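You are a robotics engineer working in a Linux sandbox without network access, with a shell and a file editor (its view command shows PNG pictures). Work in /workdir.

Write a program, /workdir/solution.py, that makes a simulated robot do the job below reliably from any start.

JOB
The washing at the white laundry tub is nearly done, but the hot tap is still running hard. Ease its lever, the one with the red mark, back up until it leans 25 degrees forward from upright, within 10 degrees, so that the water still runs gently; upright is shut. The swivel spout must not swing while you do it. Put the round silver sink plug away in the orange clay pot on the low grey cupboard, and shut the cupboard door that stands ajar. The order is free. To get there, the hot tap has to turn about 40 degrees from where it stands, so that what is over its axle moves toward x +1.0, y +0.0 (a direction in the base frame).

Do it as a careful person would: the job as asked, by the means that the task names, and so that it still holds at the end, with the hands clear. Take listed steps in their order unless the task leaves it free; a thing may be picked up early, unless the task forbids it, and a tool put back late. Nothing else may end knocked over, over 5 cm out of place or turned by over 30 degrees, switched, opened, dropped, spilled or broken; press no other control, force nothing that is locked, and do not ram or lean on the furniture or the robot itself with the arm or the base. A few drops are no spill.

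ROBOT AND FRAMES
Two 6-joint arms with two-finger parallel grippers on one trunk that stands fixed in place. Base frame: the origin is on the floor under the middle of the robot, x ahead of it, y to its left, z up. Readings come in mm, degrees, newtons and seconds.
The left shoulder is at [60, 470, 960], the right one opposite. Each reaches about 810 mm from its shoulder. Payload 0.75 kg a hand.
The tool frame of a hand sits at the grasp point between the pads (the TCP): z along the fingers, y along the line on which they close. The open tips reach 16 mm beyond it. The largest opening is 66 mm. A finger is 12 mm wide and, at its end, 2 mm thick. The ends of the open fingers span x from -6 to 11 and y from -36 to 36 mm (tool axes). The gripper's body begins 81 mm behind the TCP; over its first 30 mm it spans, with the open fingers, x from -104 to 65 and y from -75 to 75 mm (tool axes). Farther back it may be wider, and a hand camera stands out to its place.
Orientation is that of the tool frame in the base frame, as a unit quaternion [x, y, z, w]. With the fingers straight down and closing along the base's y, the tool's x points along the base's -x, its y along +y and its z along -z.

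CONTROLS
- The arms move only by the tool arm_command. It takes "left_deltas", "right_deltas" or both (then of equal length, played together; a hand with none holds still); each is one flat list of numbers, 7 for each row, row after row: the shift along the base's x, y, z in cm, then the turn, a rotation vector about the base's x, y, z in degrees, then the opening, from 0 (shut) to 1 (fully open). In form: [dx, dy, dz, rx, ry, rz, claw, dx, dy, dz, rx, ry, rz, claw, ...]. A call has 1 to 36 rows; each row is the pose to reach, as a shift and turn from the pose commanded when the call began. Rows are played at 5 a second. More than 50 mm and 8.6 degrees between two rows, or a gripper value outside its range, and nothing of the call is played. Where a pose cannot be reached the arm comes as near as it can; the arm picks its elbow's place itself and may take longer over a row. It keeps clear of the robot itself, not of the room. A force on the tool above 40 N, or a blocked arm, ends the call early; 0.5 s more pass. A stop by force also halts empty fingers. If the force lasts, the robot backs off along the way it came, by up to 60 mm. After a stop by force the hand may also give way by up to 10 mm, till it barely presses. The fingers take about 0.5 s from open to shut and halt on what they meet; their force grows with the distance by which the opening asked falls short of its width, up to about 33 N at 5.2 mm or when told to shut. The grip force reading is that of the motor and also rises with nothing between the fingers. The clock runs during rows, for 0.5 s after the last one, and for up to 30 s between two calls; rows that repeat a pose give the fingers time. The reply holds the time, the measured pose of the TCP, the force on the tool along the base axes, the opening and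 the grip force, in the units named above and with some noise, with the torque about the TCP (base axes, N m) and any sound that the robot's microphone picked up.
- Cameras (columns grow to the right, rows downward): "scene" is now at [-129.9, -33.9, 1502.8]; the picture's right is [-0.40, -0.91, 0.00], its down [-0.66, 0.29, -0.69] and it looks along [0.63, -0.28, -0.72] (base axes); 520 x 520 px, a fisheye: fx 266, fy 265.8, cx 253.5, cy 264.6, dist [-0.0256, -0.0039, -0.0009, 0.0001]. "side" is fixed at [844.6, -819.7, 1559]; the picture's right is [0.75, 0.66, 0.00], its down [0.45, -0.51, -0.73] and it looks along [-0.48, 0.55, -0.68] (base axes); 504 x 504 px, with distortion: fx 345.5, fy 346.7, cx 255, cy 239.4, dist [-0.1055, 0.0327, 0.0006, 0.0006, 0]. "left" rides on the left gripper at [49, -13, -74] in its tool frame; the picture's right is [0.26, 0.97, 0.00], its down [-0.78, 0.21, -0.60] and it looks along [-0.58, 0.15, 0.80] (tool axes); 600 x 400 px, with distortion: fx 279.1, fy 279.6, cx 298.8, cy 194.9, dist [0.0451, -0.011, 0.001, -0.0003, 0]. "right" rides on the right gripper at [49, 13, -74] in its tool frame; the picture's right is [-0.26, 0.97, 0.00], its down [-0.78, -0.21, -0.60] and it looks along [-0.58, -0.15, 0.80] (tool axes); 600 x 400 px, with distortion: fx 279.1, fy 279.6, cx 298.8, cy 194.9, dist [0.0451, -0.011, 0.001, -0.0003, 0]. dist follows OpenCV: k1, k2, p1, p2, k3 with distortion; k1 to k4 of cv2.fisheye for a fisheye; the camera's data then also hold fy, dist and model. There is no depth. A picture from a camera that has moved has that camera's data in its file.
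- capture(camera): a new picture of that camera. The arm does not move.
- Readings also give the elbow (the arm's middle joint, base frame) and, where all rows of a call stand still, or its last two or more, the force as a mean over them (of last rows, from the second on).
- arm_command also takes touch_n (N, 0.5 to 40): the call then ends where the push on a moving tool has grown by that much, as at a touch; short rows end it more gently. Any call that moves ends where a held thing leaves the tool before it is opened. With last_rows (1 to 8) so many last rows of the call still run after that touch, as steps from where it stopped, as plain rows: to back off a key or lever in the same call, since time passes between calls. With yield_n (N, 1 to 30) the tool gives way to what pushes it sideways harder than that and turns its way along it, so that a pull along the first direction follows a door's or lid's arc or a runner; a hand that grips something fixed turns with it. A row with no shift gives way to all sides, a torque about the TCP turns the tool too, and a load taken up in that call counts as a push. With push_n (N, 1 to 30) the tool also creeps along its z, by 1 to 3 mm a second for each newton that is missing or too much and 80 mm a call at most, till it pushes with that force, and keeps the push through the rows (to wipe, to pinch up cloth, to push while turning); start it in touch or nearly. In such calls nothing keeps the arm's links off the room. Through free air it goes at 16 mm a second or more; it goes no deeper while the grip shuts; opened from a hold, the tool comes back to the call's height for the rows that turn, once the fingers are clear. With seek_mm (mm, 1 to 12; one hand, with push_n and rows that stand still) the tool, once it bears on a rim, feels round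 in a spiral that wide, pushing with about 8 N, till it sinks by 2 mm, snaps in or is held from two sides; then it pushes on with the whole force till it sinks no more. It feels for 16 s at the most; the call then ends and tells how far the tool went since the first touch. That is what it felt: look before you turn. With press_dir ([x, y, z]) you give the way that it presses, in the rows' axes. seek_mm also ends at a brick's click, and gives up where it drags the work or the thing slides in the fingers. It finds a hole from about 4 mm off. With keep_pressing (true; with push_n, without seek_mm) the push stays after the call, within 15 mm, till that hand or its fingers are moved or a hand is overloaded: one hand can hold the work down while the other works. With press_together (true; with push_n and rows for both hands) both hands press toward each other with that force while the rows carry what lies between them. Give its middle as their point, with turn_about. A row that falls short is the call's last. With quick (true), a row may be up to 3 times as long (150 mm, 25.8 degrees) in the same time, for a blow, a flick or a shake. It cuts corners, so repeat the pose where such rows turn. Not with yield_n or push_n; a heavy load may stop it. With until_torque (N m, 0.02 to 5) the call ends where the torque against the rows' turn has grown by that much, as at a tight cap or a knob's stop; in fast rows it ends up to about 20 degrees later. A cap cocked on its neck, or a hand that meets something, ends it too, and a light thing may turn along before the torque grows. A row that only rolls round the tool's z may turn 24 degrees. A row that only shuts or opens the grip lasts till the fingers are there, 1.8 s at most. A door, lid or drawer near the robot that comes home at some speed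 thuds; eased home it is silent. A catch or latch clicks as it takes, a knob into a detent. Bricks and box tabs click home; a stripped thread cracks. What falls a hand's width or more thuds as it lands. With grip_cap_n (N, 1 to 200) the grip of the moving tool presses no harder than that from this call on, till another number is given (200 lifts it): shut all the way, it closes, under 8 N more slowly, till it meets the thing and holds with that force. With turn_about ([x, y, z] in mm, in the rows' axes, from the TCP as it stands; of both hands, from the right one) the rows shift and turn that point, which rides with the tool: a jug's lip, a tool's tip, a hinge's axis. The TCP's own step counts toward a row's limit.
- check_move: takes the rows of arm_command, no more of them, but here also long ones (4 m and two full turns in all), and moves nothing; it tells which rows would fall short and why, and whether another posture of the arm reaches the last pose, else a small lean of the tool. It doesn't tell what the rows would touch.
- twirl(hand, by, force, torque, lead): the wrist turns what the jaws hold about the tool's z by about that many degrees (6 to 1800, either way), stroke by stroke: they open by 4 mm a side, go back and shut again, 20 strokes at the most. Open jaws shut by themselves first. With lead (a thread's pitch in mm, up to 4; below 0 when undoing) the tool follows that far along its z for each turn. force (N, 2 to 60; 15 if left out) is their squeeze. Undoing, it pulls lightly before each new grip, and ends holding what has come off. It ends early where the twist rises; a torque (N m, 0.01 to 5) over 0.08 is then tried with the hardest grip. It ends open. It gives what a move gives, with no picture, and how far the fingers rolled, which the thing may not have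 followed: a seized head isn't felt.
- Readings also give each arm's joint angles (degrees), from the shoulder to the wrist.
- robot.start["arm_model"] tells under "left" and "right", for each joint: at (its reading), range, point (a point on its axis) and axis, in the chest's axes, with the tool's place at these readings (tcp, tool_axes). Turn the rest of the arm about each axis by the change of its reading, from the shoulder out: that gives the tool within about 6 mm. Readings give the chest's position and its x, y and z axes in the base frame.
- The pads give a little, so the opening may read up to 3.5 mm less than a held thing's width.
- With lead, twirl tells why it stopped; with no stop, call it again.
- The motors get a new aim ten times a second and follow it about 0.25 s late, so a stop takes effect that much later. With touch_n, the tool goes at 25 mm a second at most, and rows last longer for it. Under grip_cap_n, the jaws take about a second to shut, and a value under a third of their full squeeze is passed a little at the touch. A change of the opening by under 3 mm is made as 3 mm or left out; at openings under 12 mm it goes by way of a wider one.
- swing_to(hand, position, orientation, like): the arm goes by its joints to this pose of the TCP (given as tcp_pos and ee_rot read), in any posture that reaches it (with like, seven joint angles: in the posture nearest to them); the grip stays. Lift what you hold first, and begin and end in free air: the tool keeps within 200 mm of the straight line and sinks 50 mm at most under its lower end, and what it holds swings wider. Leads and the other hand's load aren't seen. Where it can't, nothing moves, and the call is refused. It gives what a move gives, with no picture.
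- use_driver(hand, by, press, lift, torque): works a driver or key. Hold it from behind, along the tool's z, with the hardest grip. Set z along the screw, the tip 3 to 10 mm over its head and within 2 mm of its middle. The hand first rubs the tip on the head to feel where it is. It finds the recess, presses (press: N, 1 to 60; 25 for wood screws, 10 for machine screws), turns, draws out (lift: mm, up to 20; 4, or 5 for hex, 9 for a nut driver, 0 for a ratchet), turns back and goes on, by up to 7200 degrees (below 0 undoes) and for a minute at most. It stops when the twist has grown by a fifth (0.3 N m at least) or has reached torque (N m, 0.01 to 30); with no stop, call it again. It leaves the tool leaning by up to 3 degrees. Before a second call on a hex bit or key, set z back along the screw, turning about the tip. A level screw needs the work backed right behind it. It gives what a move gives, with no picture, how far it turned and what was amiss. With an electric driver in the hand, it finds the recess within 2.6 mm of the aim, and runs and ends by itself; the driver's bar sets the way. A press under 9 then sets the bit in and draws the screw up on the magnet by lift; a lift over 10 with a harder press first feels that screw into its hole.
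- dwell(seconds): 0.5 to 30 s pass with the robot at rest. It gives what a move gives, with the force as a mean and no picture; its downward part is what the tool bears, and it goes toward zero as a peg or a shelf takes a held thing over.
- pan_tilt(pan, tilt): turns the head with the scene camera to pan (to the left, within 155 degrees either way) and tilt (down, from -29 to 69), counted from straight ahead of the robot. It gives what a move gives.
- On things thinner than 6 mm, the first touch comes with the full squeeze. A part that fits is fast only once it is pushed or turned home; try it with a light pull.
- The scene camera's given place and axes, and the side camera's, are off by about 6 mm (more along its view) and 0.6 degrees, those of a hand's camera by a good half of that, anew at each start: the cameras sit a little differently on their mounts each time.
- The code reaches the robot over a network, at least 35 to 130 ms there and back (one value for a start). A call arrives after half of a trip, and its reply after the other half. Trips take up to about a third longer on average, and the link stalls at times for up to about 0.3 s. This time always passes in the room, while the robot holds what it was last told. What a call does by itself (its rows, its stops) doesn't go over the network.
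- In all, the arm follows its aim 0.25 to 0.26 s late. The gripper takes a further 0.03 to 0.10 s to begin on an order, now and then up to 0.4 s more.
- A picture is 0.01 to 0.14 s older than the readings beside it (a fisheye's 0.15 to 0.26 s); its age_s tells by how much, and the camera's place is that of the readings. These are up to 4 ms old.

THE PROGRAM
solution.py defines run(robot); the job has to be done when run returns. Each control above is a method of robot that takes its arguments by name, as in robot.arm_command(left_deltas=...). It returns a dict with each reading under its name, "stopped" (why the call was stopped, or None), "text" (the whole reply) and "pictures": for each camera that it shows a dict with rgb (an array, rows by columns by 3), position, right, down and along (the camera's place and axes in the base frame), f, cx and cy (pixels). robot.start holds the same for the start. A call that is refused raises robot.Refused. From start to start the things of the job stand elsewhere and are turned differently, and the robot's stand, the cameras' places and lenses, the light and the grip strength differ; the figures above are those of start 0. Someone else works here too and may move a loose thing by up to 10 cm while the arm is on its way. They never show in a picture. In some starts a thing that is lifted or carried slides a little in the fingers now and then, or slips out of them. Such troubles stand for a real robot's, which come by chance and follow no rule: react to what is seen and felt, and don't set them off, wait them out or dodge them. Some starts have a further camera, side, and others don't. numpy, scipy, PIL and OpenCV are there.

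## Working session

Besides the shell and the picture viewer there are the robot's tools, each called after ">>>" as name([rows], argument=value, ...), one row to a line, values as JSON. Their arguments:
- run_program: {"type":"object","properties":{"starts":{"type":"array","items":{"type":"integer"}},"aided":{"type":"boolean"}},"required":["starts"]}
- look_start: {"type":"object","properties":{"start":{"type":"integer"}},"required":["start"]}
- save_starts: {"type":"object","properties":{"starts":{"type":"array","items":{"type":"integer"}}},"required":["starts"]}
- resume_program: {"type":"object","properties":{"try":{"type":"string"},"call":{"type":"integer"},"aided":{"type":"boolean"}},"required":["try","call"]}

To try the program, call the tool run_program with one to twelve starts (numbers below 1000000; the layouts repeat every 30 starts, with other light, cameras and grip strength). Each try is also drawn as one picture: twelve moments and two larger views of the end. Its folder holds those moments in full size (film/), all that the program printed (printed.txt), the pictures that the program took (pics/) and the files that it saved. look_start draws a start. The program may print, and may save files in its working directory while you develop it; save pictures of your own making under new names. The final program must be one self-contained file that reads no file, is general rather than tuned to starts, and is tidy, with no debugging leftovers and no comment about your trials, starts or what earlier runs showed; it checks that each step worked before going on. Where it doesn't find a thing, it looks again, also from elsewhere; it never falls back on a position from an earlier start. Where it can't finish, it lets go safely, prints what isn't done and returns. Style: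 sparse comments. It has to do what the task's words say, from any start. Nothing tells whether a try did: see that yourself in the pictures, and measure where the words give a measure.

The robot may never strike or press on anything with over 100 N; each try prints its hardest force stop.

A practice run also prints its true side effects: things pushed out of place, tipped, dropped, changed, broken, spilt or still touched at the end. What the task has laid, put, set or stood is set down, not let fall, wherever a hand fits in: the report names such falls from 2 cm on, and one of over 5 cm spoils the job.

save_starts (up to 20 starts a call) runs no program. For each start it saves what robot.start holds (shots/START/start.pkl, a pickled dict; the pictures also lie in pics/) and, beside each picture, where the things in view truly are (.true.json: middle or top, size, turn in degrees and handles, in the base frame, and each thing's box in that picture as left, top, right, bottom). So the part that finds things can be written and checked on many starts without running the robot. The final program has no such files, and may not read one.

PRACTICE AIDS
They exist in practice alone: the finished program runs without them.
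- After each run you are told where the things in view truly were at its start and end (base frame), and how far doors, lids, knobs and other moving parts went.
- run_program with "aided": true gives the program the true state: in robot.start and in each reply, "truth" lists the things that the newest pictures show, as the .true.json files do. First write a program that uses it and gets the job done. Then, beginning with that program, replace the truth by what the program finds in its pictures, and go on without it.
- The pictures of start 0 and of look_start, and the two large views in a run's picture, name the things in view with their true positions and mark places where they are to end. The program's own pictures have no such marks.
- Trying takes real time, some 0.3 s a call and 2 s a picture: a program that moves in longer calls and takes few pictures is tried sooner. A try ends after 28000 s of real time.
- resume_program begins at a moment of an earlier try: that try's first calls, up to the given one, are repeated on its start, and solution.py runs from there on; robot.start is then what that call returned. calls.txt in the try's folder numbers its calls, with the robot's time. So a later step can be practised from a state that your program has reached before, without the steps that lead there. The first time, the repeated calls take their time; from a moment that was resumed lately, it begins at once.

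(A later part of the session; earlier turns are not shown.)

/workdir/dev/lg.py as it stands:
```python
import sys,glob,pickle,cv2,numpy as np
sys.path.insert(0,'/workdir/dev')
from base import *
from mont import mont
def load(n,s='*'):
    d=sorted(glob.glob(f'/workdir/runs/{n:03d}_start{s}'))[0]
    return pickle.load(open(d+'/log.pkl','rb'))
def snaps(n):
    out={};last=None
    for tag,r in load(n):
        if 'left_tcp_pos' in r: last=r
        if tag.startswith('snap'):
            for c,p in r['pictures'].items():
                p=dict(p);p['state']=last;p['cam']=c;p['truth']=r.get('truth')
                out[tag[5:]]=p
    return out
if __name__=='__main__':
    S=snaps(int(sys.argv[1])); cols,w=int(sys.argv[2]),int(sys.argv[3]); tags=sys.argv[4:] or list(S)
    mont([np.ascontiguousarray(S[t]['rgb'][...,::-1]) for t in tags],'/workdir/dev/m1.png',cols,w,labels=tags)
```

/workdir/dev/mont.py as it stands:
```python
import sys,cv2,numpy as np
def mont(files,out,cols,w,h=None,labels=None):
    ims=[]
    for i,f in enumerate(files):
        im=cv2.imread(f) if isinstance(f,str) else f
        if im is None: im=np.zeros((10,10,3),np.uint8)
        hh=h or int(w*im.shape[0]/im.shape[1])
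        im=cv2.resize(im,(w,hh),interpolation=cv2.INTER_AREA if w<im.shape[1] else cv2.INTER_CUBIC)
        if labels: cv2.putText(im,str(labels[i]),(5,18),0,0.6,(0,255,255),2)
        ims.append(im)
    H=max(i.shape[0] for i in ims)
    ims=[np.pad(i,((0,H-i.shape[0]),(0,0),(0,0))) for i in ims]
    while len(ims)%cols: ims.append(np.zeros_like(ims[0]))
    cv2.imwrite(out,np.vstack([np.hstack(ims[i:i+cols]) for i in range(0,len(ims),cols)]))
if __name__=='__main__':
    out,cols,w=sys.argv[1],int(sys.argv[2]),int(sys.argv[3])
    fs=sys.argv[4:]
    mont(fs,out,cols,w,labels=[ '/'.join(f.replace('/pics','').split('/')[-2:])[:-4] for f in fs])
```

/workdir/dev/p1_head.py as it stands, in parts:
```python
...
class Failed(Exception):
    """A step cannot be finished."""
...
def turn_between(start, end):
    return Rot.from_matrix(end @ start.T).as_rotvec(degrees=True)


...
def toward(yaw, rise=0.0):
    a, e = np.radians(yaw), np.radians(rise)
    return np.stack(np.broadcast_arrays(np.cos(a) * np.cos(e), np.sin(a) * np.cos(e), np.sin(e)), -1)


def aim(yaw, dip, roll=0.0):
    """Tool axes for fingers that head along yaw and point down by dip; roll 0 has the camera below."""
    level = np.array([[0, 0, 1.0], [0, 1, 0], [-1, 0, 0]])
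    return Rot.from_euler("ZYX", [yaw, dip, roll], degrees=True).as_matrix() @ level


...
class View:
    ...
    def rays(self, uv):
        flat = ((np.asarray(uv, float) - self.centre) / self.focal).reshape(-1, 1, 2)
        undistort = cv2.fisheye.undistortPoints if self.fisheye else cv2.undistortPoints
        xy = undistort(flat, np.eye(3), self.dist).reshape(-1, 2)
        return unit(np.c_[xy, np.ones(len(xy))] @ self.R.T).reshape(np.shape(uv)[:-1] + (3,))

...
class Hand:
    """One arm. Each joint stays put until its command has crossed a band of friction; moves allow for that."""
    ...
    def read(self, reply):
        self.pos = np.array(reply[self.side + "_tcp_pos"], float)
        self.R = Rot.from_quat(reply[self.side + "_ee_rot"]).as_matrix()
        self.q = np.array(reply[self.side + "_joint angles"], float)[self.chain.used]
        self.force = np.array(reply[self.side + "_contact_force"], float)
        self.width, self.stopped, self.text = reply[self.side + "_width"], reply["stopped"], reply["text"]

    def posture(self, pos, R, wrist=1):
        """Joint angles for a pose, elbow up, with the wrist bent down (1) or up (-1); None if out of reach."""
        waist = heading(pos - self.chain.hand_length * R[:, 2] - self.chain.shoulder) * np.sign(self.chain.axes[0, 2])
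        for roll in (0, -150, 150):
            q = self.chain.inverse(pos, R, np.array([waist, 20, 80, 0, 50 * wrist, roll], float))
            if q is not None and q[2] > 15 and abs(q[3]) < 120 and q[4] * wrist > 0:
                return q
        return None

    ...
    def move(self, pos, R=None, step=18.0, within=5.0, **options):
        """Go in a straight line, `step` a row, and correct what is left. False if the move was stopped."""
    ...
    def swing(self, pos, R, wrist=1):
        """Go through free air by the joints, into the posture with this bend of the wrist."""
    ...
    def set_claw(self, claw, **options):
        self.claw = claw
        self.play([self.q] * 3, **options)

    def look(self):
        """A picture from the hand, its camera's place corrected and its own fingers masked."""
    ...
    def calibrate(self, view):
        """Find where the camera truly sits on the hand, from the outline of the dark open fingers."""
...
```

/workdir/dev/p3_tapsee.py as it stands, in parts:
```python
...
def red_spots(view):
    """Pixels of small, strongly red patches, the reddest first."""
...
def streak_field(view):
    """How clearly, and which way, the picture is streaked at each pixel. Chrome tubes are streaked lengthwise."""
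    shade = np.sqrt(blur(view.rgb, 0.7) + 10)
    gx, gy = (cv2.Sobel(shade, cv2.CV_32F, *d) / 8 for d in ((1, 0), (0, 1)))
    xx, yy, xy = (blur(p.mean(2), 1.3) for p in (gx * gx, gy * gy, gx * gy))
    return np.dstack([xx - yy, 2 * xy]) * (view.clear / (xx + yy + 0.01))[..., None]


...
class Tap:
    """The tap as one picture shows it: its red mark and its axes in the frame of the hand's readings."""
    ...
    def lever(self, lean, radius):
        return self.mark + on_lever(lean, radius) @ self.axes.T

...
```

```bash
cd /workdir; cat > dev/p5_tap.py <<'E'
# ---------------------------------------------------------------- the tap

LEAN_WANTED, LEAN_TO_TURN = 25.0, 40.0
GRIP_RADIUS = 66.0
PINCH = np.array([2.5, 0, 7.0])


def see_tap(hand, expected=None):
    """The tap in a new picture from the hand, or None."""
    view = hand.look()
    field, spots, near, far = streak_field(view), list(red_spots(view)), 200, 800
    if expected is not None:
        distance = np.linalg.norm(expected - view.pos)
        spots = [s for s in spots if np.linalg.norm(view.pos + view.rays(s) * distance - expected) < 50]
        near, far = 0.82 * distance, 1.22 * distance
    taps = [Tap(view, field, spot, near, far) for spot in spots]
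    note('see_tap', [(round(t.fit, 2), t.mark, turn_between(np.eye(3), t.axes), np.round(t.lean(), 2)) for t in taps])
    return max((tap for tap in taps if tap.fit > 0.17), key=lambda tap: tap.fit, default=None)


def search_tap(hand):
    for offset, yaw in (((340, 200, 70), -10), ((340, 300, 110), -25), ((340, 80, 110), -15), ((320, 250, 70), 15)):
        hand.swing(hand.chain.shoulder + offset, aim(yaw, 30), wrist=-1)
        tap = see_tap(hand)
        if tap:
            return tap
    raise Failed("the tap with the red mark is not to be seen")


def read_lean(hand, tap):
    """Look at the lever from the side of its mark: the tap as seen from there, and the lever's lean."""
    for bearing, rise, distance in ((35, 8, 280), (28, 16, 260), (38, 14, 320)):
        R = aim(13 - bearing, 17 + rise)
        hand.move(tap.mark + distance * toward(180 - bearing, rise) - R @ hand.lens, R, step=25, within=12)
        seen = see_tap(hand, tap.mark)
        if seen:
            tap, (lean, fit) = seen, seen.lean()
            if fit > 0.2:
                return tap, lean
    raise Failed("the hot lever's angle cannot be seen")


def turn_lever(hand, tap, lean):
    """Pinch the lever, carry it along its arc to the wanted lean, let go and draw back."""
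    R = aim(-13, 8)
    back = -toward(-13)
    for gap in (110, 65, 32):
        hand.move(tap.lever(lean, GRIP_RADIUS) + gap * back - R @ PINCH, R, within=4)
        tap = see_tap(hand, tap.mark) or tap
    hand.move(tap.lever(lean, GRIP_RADIUS) - R @ PINCH, R, step=8, within=2.5)
    hand.look()
    hand.set_claw(0.0, grip_cap_n=20)
    note('grip', hand.width, hand.pos, hand.q)
    hand.look()
    start, now = hand.pos, lean
    for _ in range(8):
        to_go = LEAN_WANTED - now
        if abs(to_go) < 1.5:
            break
        shift = tap.lever(now + np.clip(to_go, -11, 11), GRIP_RADIUS) - tap.lever(now, GRIP_RADIUS)
        hand.move(hand.pos + shift, hand.R, step=4, within=np.inf)
        now = lean + np.sign(LEAN_WANTED - lean) * 2 * np.degrees(np.arcsin(np.linalg.norm(hand.pos - start) / (2 * GRIP_RADIUS)))
        note('turn', round(now, 1), hand.pos - start - tap.lever(now, GRIP_RADIUS) + tap.lever(lean, GRIP_RADIUS), hand.width, hand.force, hand.stopped)
    hand.look()
    hand.set_claw(1.0)
    hand.move(hand.pos + 90 * back, R, within=12)
    return tap


def ease_tap(hand):
    tap, lean = read_lean(hand, search_tap(hand))
    note('lean', lean)
    tap = turn_lever(hand, tap, LEAN_WANTED + LEAN_TO_TURN)
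    tap, lean = read_lean(hand, tap)
    note('lean', lean)


E
cat > dev/x_rec.py <<'E'

import pickle
np.set_printoptions(linewidth=200, precision=1, suppress=True, legacy='1.25')
LOG = []
class Rec:
    def __init__(self, robot):
        self._r = robot; self.start = robot.start; self.Refused = robot.Refused; self.tag = ''
        LOG.append(('start', {}, robot.start, ''))
    def __getattr__(self, name):
        f = getattr(self._r, name)
        def g(**kw):
            r = f(**kw); LOG.append((name, kw, r, self.tag)); return r
        return g
def dump():
    pickle.dump(LOG, open('log.pkl', 'wb'))
def truth(r):
    return {t['name']: t for t in r.get('truth', [])}
def note(*a):
    T = truth(LOG[-1][2])
    print(len(LOG) - 1, *a, '|', *[f"{k.split()[-1]}={t['now']}" for k, t in T.items() if 'now' in t and 'spout' not in k])
E
cat > dev/x6.py <<'E'
def run(robot):
    robot = Rec(robot)
    try:
        hand = Hand(robot, 'right')
        note('cal', hand.calibrate(hand.look()), hand.lens_error)
        ease_tap(hand)
    finally:
        dump()
E
cat dev/p1_head.py dev/p3_tapsee.py dev/p5_tap.py dev/x_rec.py dev/x6.py > solution.py; python3 -c "import numpy; print(numpy.__version__)"; python3 - <<'E'
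import pickle
exec(open('/workdir/dev/p1_head.py').read())
np.set_printoptions(linewidth=200,precision=1,suppress=True)
d=pickle.load(open('/workdir/shots/0/start.pkl','rb'))
class F: start=d
h=Hand(F,'right');print(h.chain.limits.T,h.chain.shoulder)
for offset, yaw in (((340, 200, 70), -10), ((340, 300, 110), -25), ((340, 80, 110), -15), ((320, 250, 70), 15)):
    print(h.posture(h.chain.shoulder+offset,aim(yaw,30),-1))
for y in (-457,-407,-357):
    m=np.array([834,y,910.])
    for bearing, rise, distance in ((35, 8, 280), (28, 16, 260), (38, 14, 320)):
        R = aim(13 - bearing, 17 + rise);print(y,h.posture(m + distance * toward(180 - bearing, rise) - R @ h.lens,R,-1))
    for p in ([-175,25,28],[-66,0,28],[-35,0,60]): print(' ',h.posture(m+p,aim(-13,8),-1))
E
```

```text
2.3.5
[[-175. -104.    2. -175. -105. -175.]
 [ 175.   70.  178.  175.  126.  175.]] [  59.9 -470.1  960. ]
[ 53.6  -7.8 124.7 109.4 -55.3 -76.5]
[ 63.9  12.7  90.8 119.2 -82.3 -78.9]
[ 35.8 -25.2 132.  115.6 -48.1 -94.1]
[ 53.3 -13.4 130.3 104.5 -33.7 -85.8]
-457 [ 23.2  35.4  78.8 100.9 -40.9 -81.2]
-457 None
-457 [ 26.9  33.6  72.4 117.4 -49.4 -95.3]
  [ 11.5  31.7 104.9  36.3 -43.9 -24.3]
  [  6.4  47.3  73.5  42.5 -29.1 -35.9]
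  [  6.   50.4  60.5  57.7 -22.5 -52.9]
-407 [ 28.3  39.6  71.1 105.3 -46.3 -84.6]
-407 None
-407 [ 31.7  38.9  63.  119.7 -55.5 -97.1]
  [ 18.1  33.4 101.5  45.6 -45.6 -30.8]
  [ 11.8  48.8  70.6  52.5 -31.6 -44.3]
  [ 11.2  52.2  57.   67.7 -26.  -62. ]
-357 [ 33.   45.2  60.8 109.6 -51.9 -88.9]
-357 None
-357 None
  [ 24.2  35.9  96.6  54.4 -47.4 -37.3]
  [ 17.   51.3  65.6  62.1 -34.1 -52.8]
  [ 16.1  55.3  50.9  77.4 -29.6 -71.2]
```

```bash
cd /workdir; sed -i 's/abs(q\[3\]) < 120/abs(q[3]) < 150/' dev/p1_head.py; cat dev/p1_head.py dev/p3_tapsee.py dev/p5_tap.py dev/x_rec.py dev/x6.py > solution.py
```

```text
(no output)
```

>>> run_program(starts=[1,5,8], aided=true)

```text
start 1: the program ran to its end; ended at 35 s after 26 calls; force stops 0; side effects: none; picture: runs/007_start1/film.png
truly, at the start (base frame, mm): hot tap middle [815.0, -466.0, 919.0], turned to 65.0 degrees (shut 0.0, open 85.0); plug middle [513.0, 110.0, 813.0], turned 87.0 degrees; clay pot middle [634.0, 10.0, 858.0], turned -180.0 degrees; right low cupboard door middle [391.0, -4.0, 441.0], turned to 25.0 degrees (shut 0.0, open 108.0); tap spout middle [756.0, -530.0, 1130.0], turned to 0.0 degrees (shut 0.0, open 60.0)
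truly, at the end (base frame, mm): hot tap middle [824.0, -466.0, 928.0], turned to 30.5 degrees (shut 0.0, open 85.0); plug middle [513.0, 110.0, 813.0], turned 87.0 degrees; clay pot middle [634.0, 10.0, 858.0], turned -180.0 degrees; right low cupboard door middle [391.0, -4.0, 441.0], turned to 25.0 degrees (shut 0.0, open 108.0); tap spout middle [756.0, -530.0, 1130.0], turned to 0.0 degrees (shut 0.0, open 60.0); sponge middle [634.0, -100.0, 816.0]; cold tap middle [834.0, -594.0, 931.0], turned to 0.0 degrees (shut 0.0, open 85.0)
truly, parts that move: hot tap turns from 0 (shut) to 85 (open) degrees: 65 at the start, 29.3 to 65 on the way, 30.5 at the end; right low cupboard door turns from 0 (shut) to 108 (open) degrees: 25 at the start, 25 to 25 on the way, 25 at the end; tap spout turns from 0 (shut) to 60 (open) degrees: 0 at the start, 0 to 0 on the way, 0 at the end; cold tap turns from 0 (shut) to 85 (open) degrees: 0 at the start, 0 to 0 on the way, 0 at the end
1 cal True [1.3 1.  3.8] | tap=65.0 door=25.0
3 see_tap [(0.41, array([ 850. , -476.1,  901.4]), array([-1.4,  0.3, -0.8]), array([66. ,  0.3]))] | tap=65.0 door=25.0
5 see_tap [(0.29, array([ 836. , -468.1,  907. ]), array([-1.1,  0.5, -1.6]), array([64. ,  0.5]))] | tap=65.0 door=25.0 tap=0.0
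5 lean 64.0 | tap=65.0 door=25.0 tap=0.0
7 see_tap [(0.39, array([ 839.3, -468.6,  910.9]), array([-1.7,  1.6, -2.2]), array([75. ,  0.6]))] | tap=65.0 door=25.0 tap=0.0
9 see_tap [(0.39, array([ 824.5, -464.6,  910.8]), array([-1.7,  0.3,  0.5]), array([64.5,  0.4]))] | tap=65.0 door=25.0 tap=0.0
11 see_tap [(0.38, array([ 818.9, -463.3,  910.1]), array([-2.1, -0.4,  2.3]), array([53. ,  0.3]))] | tap=65.0 door=25.0 tap=0.0
14 grip 12.1 [ 753.  -459.2  937.9] [  6.   44.4  79.   38.2 -30.2 -31.6] | tap=65.0 door=25.0 tap=0.0
16 turn 56.8 [ 1.1 -0.7 -0.7] 11.0 [-16.1   1.7  -6.3] None | tap=56.5 door=25.0 tap=0.0
17 turn 50.6 [ 3.7 -0.6 -3.1] 0.0 [7.2 0.5 0.6] stopped in row 4 (right hand): the held thing left the tool; the commanded pose is now the measured one | tap=47.4 door=25.0 tap=0.0
18 turn 46.9 [ 7.2  0.3 -8.2] 0.0 [-28.2  -1.    2.8] None | tap=45.1 door=25.0 tap=0.0
19 turn 36.8 [  8.4   3.9 -11.2] 0.0 [-27.1   1.    2.1] None | tap=40.0 door=25.0 tap=0.0
20 turn 25.2 [  7.5   4.3 -10.6] 0.0 [-27.9   1.3   4.2] None | tap=29.3 door=25.0 tap=0.0
26 see_tap [(0.33, array([ 840.9, -472.8,  906.1]), array([-1. ,  0.6, -2.1]), array([33. ,  0.7]))] | tap=30.5 door=25.0 tap=0.0
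26 lean 33.0 | tap=30.5 door=25.0 tap=0.0

start 5: the program ran to its end; ended at 32 s after 24 calls; force stops 0; side effects: none; picture: runs/007_start5/film.png
truly, at the start (base frame, mm): hot tap middle [815.0, -467.0, 919.0], turned to 65.0 degrees (shut 0.0, open 85.0); plug middle [556.0, 146.0, 813.0], turned 98.0 degrees; clay pot middle [584.0, 19.0, 858.0], turned -174.0 degrees; right low cupboard door middle [391.0, -4.0, 441.0], turned to 25.0 degrees (shut 0.0, open 108.0); tap spout middle [756.0, -530.0, 1130.0], turned to 0.0 degrees (shut 0.0, open 60.0)
truly, at the end (base frame, mm): hot tap middle [825.0, -467.0, 929.0], turned to 25.6 degrees (shut 0.0, open 85.0); plug middle [556.0, 146.0, 813.0], turned 98.0 degrees; clay pot middle [584.0, 19.0, 858.0], turned -174.0 degrees; right low cupboard door middle [391.0, -4.0, 441.0], turned to 25.0 degrees (shut 0.0, open 108.0); tap spout middle [756.0, -530.0, 1130.0], turned to 0.0 degrees (shut 0.0, open 60.0); sponge middle [570.0, -137.0, 816.0]; cold tap middle [834.0, -594.0, 931.0], turned to 0.0 degrees (shut 0.0, open 85.0)
truly, parts that move: hot tap turns from 0 (shut) to 85 (open) degrees: 65 at the start, 25.6 to 65 on the way, 25.6 at the end; right low cupboard door turns from 0 (shut) to 108 (open) degrees: 25 at the start, 25 to 25 on the way, 25 at the end; tap spout turns from 0 (shut) to 60 (open) degrees: 0 at the start, 0 to 0 on the way, 0 at the end; cold tap turns from 0 (shut) to 85 (open) degrees: 0 at the start, 0 to 0 on the way, 0 at the end
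1 cal True [ 3.2  3.2 -4.2] | tap=65.0 door=25.0
3 see_tap [(0.44, array([ 874. , -458.9,  893.1]), array([-2.4, -0.7, -1.4]), array([66. ,  0.5]))] | tap=65.0 door=25.0
5 see_tap [(0.27, array([ 866.8, -475.9,  904.2]), array([-0.3,  3.7, -4.7]), array([70.5,  0.4]))] | tap=65.0 door=25.0 tap=0.0
5 lean 70.5 | tap=65.0 door=25.0 tap=0.0
7 see_tap [(0.42, array([ 836.6, -464.3,  901.1]), array([-3.1,  0.5,  0.3]), array([68.5,  0.6]))] | tap=65.0 door=25.0 tap=0.0
9 see_tap [(0.41, array([ 842.5, -465.4,  901.9]), array([-3.3, -0.3, -1.9]), array([65. ,  0.5]))] | tap=65.0 door=25.0 tap=0.0
11 see_tap [(0.39, array([ 832. , -462.7,  902.5]), array([-3.4,  1.2,  0.8]), array([67.5,  0.4]))] | tap=65.0 door=25.0 tap=0.0
14 grip 13.6 [ 767. -460.  934.] [  6.   47.4  74.   41.4 -29.1 -34.9] | tap=65.0 door=25.0 tap=0.0
16 turn 58.4 [ 1.1 -0.1 -0.7] 13.4 [-32.9  -1.2   3.7] None | tap=58.9 door=25.0 tap=0.0
17 turn 46.6 [ 0.9 -1.1 -0.7] 13.0 [-30.7  -0.5   4.1] None | tap=47.8 door=25.0 tap=0.0
18 turn 35.0 [ 0.7 -1.5 -0.6] 12.8 [-32.6   0.6   4.7] None | tap=36.6 door=25.0 tap=0.0
19 turn 24.2 [ 0.5 -2.  -0.5] 13.4 [-31.1   0.9   6.2] None | tap=26.0 door=25.0 tap=0.0
24 see_tap [(0.35, array([ 844.8, -458.2,  903.4]), array([-1.8,  1.3,  0.5]), array([28. ,  0.7]))] | tap=25.6 door=25.0 tap=0.0
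24 lean 28.0 | tap=25.6 door=25.0 tap=0.0

start 8: the program ran to its end; ended at 31 s after 24 calls; force stops 0; side effects: none; picture: runs/007_start8/film.png
truly, at the start (base frame, mm): hot tap middle [815.0, -417.0, 919.0], turned to 65.0 degrees (shut 0.0, open 85.0); plug middle [547.0, 193.0, 813.0], turned -79.0 degrees; clay pot middle [602.0, 60.0, 858.0], turned 180.0 degrees; right low cupboard door middle [391.0, 46.0, 441.0], turned to 25.0 degrees (shut 0.0, open 108.0); tap spout middle [756.0, -480.0, 1130.0], turned to 0.0 degrees (shut 0.0, open 60.0)
truly, at the end (base frame, mm): hot tap middle [826.0, -417.0, 929.0], turned to 22.0 degrees (shut 0.0, open 85.0); plug middle [547.0, 193.0, 813.0], turned -79.0 degrees; clay pot middle [602.0, 60.0, 858.0], turned 180.0 degrees; right low cupboard door middle [391.0, 46.0, 441.0], turned to 25.0 degrees (shut 0.0, open 108.0); tap spout middle [756.0, -480.0, 1130.0], turned to 0.0 degrees (shut 0.0, open 60.0); cold tap middle [834.0, -544.0, 931.0], turned to 0.0 degrees (shut 0.0, open 85.0); sponge middle [602.0, -50.0, 816.0]
truly, parts that move: hot tap turns from 0 (shut) to 85 (open) degrees: 65 at the start, 22 to 65 on the way, 22 at the end; right low cupboard door turns from 0 (shut) to 108 (open) degrees: 25 at the start, 25 to 25 on the way, 25 at the end; tap spout turns from 0 (shut) to 60 (open) degrees: 0 at the start, 0 to 0 on the way, 0 at the end; cold tap turns from 0 (shut) to 85 (open) degrees: 0 at the start, 0 to 0 on the way, 0 at the end
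1 cal True [-3.1 -5.8  0.8] | tap=65.0 door=25.0
3 see_tap [(0.4, array([ 817.7, -412.7,  927.6]), array([-1.9, -2. ,  2.3]), array([59.5,  0.2]))] | tap=65.0 door=25.0
5 see_tap [(0.31, array([ 814.6, -405.3,  919.7]), array([-1.6, -0. ,  0.8]), array([65.5,  0.5]))] | tap=65.0 door=25.0 tap=0.0
5 lean 65.5 | tap=65.0 door=25.0 tap=0.0
7 see_tap [(0.4, array([ 833.2, -405.8,  921.6]), array([-1.9, -1.3, -1. ]), array([73. ,  0.6]))] | tap=65.0 door=25.0 tap=0.0
9 see_tap [(0.41, array([ 834.8, -407.9,  919.8]), array([-2.2, -1.4, -1.4]), array([74.5,  0.5]))] | tap=65.0 door=25.0 tap=0.0
11 see_tap [(0.38, array([ 832.6, -407.9,  918.5]), array([-1.8, -3.1, -1.8]), array([73. ,  0.5]))] | tap=65.0 door=25.0 tap=0.0
14 grip 13.5 [ 765.6 -404.7  945.2] [ 12.1  47.6  71.2  53.6 -31.3 -45.5] | tap=65.0 door=25.0 tap=0.0
16 turn 56.7 [ 1.1 -0.3 -0.6] 13.3 [-30.   -5.2   0.3] None | tap=56.5 door=25.0 tap=0.0
17 turn 45.6 [ 2.3 -1.3 -1.7] 13.0 [-30.7  -4.    3.2] None | tap=44.5 door=25.0 tap=0.0
18 turn 35.0 [ 3.3 -1.7 -2.9] 13.0 [-31.1  -2.8   3.3] None | tap=32.5 door=25.0 tap=0.0
19 turn 25.6 [ 4.2 -2.2 -4.4] 13.3 [-31.2  -3.7   2.8] None | tap=22.1 door=25.0 tap=0.0
24 see_tap [(0.29, array([ 810.1, -401.2,  920.3]), array([-1.3,  0.4,  0.5]), array([25. ,  0.5]))] | tap=22.0 door=25.0 tap=0.0
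24 lean 25.0 | tap=22.0 door=25.0 tap=0.0
```

```bash
cd /workdir/dev; python3 - <<'E'
from lg import *
ims=[];lab=[]
for s in (1,5,8):
    L=load(7,s);C=[(i,r['pictures']['right']['rgb']) for i,(n,k,r,_) in enumerate(L) if n=='capture']
    for j in (2,5,6,7,8,9):
        ims.append(np.ascontiguousarray(C[j][1][:330,110:490][::-1,::-1,::-1]));lab.append(f'{s}:{C[j][0]}')
mont([ims[i+6*j] for i in range(6) for j in range(3)][:12],'m1.png',3,520,labels=[lab[i+6*j] for i in range(6) for j in range(3)][:12])
mont([ims[i+6*j] for i in range(6) for j in range(3)][12:],'m2.png',3,520,labels=[lab[i+6*j] for i in range(6) for j in range(3)][12:])
E
```

```text
(no output)
```

View /workdir/dev/m1.png

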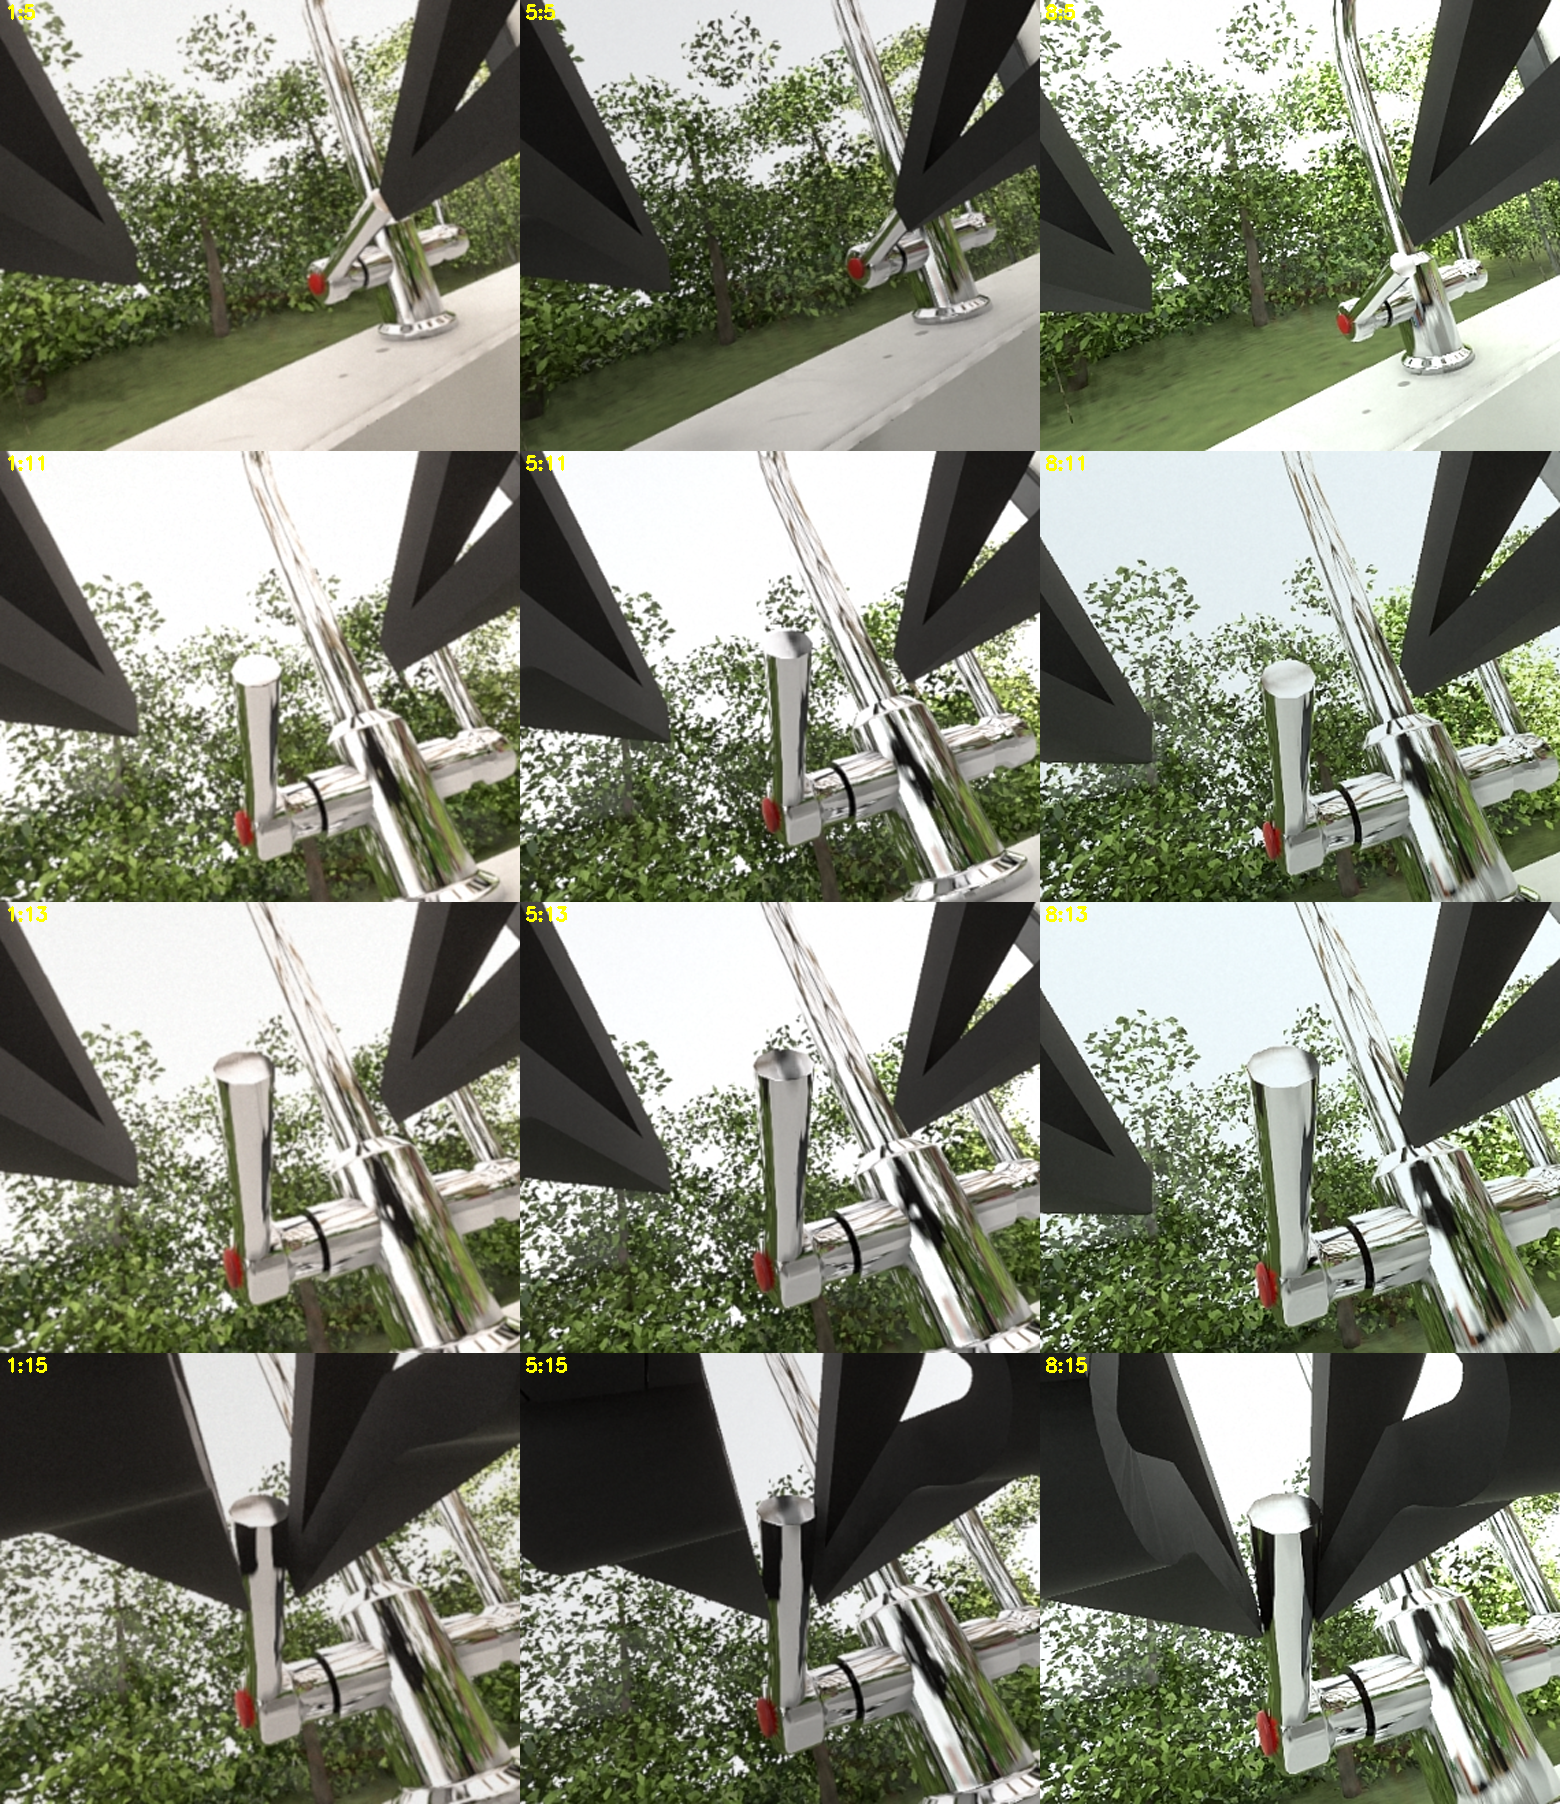

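```bash
cd /workdir; python3 - <<'E'
s=open('dev/p5_tap.py').read()
s=s.replace("((35, 8, 280), (28, 16, 260), (38, 14, 320))","((32, 10, 290), (26, 16, 270), (36, 14, 330))").replace("R = aim(13 - bearing, 17 + rise)","R = aim(2 - bearing, 13 + rise)")
s=s.replace("GRIP_RADIUS = 66.0","GRIP_RADIUS = 60.0")
s=s.replace("hand.force, hand.stopped)\n","hand.force, hand.q, hand.stopped)\n        if hand.stopped or hand.width < 8:\n            break\n")
s=s.replace("""    hand.look()
    hand.set_claw(1.0)""","""    hand.set_claw(1.0)""")
s=s.replace("""    hand.look()
    start, now""","""    start, now""")
open('dev/p5_tap.py','w').write(s)
E
cat dev/p1_head.py dev/p3_tapsee.py dev/p5_tap.py dev/x_rec.py dev/x6.py > solution.py
```

```text
(no output)
```

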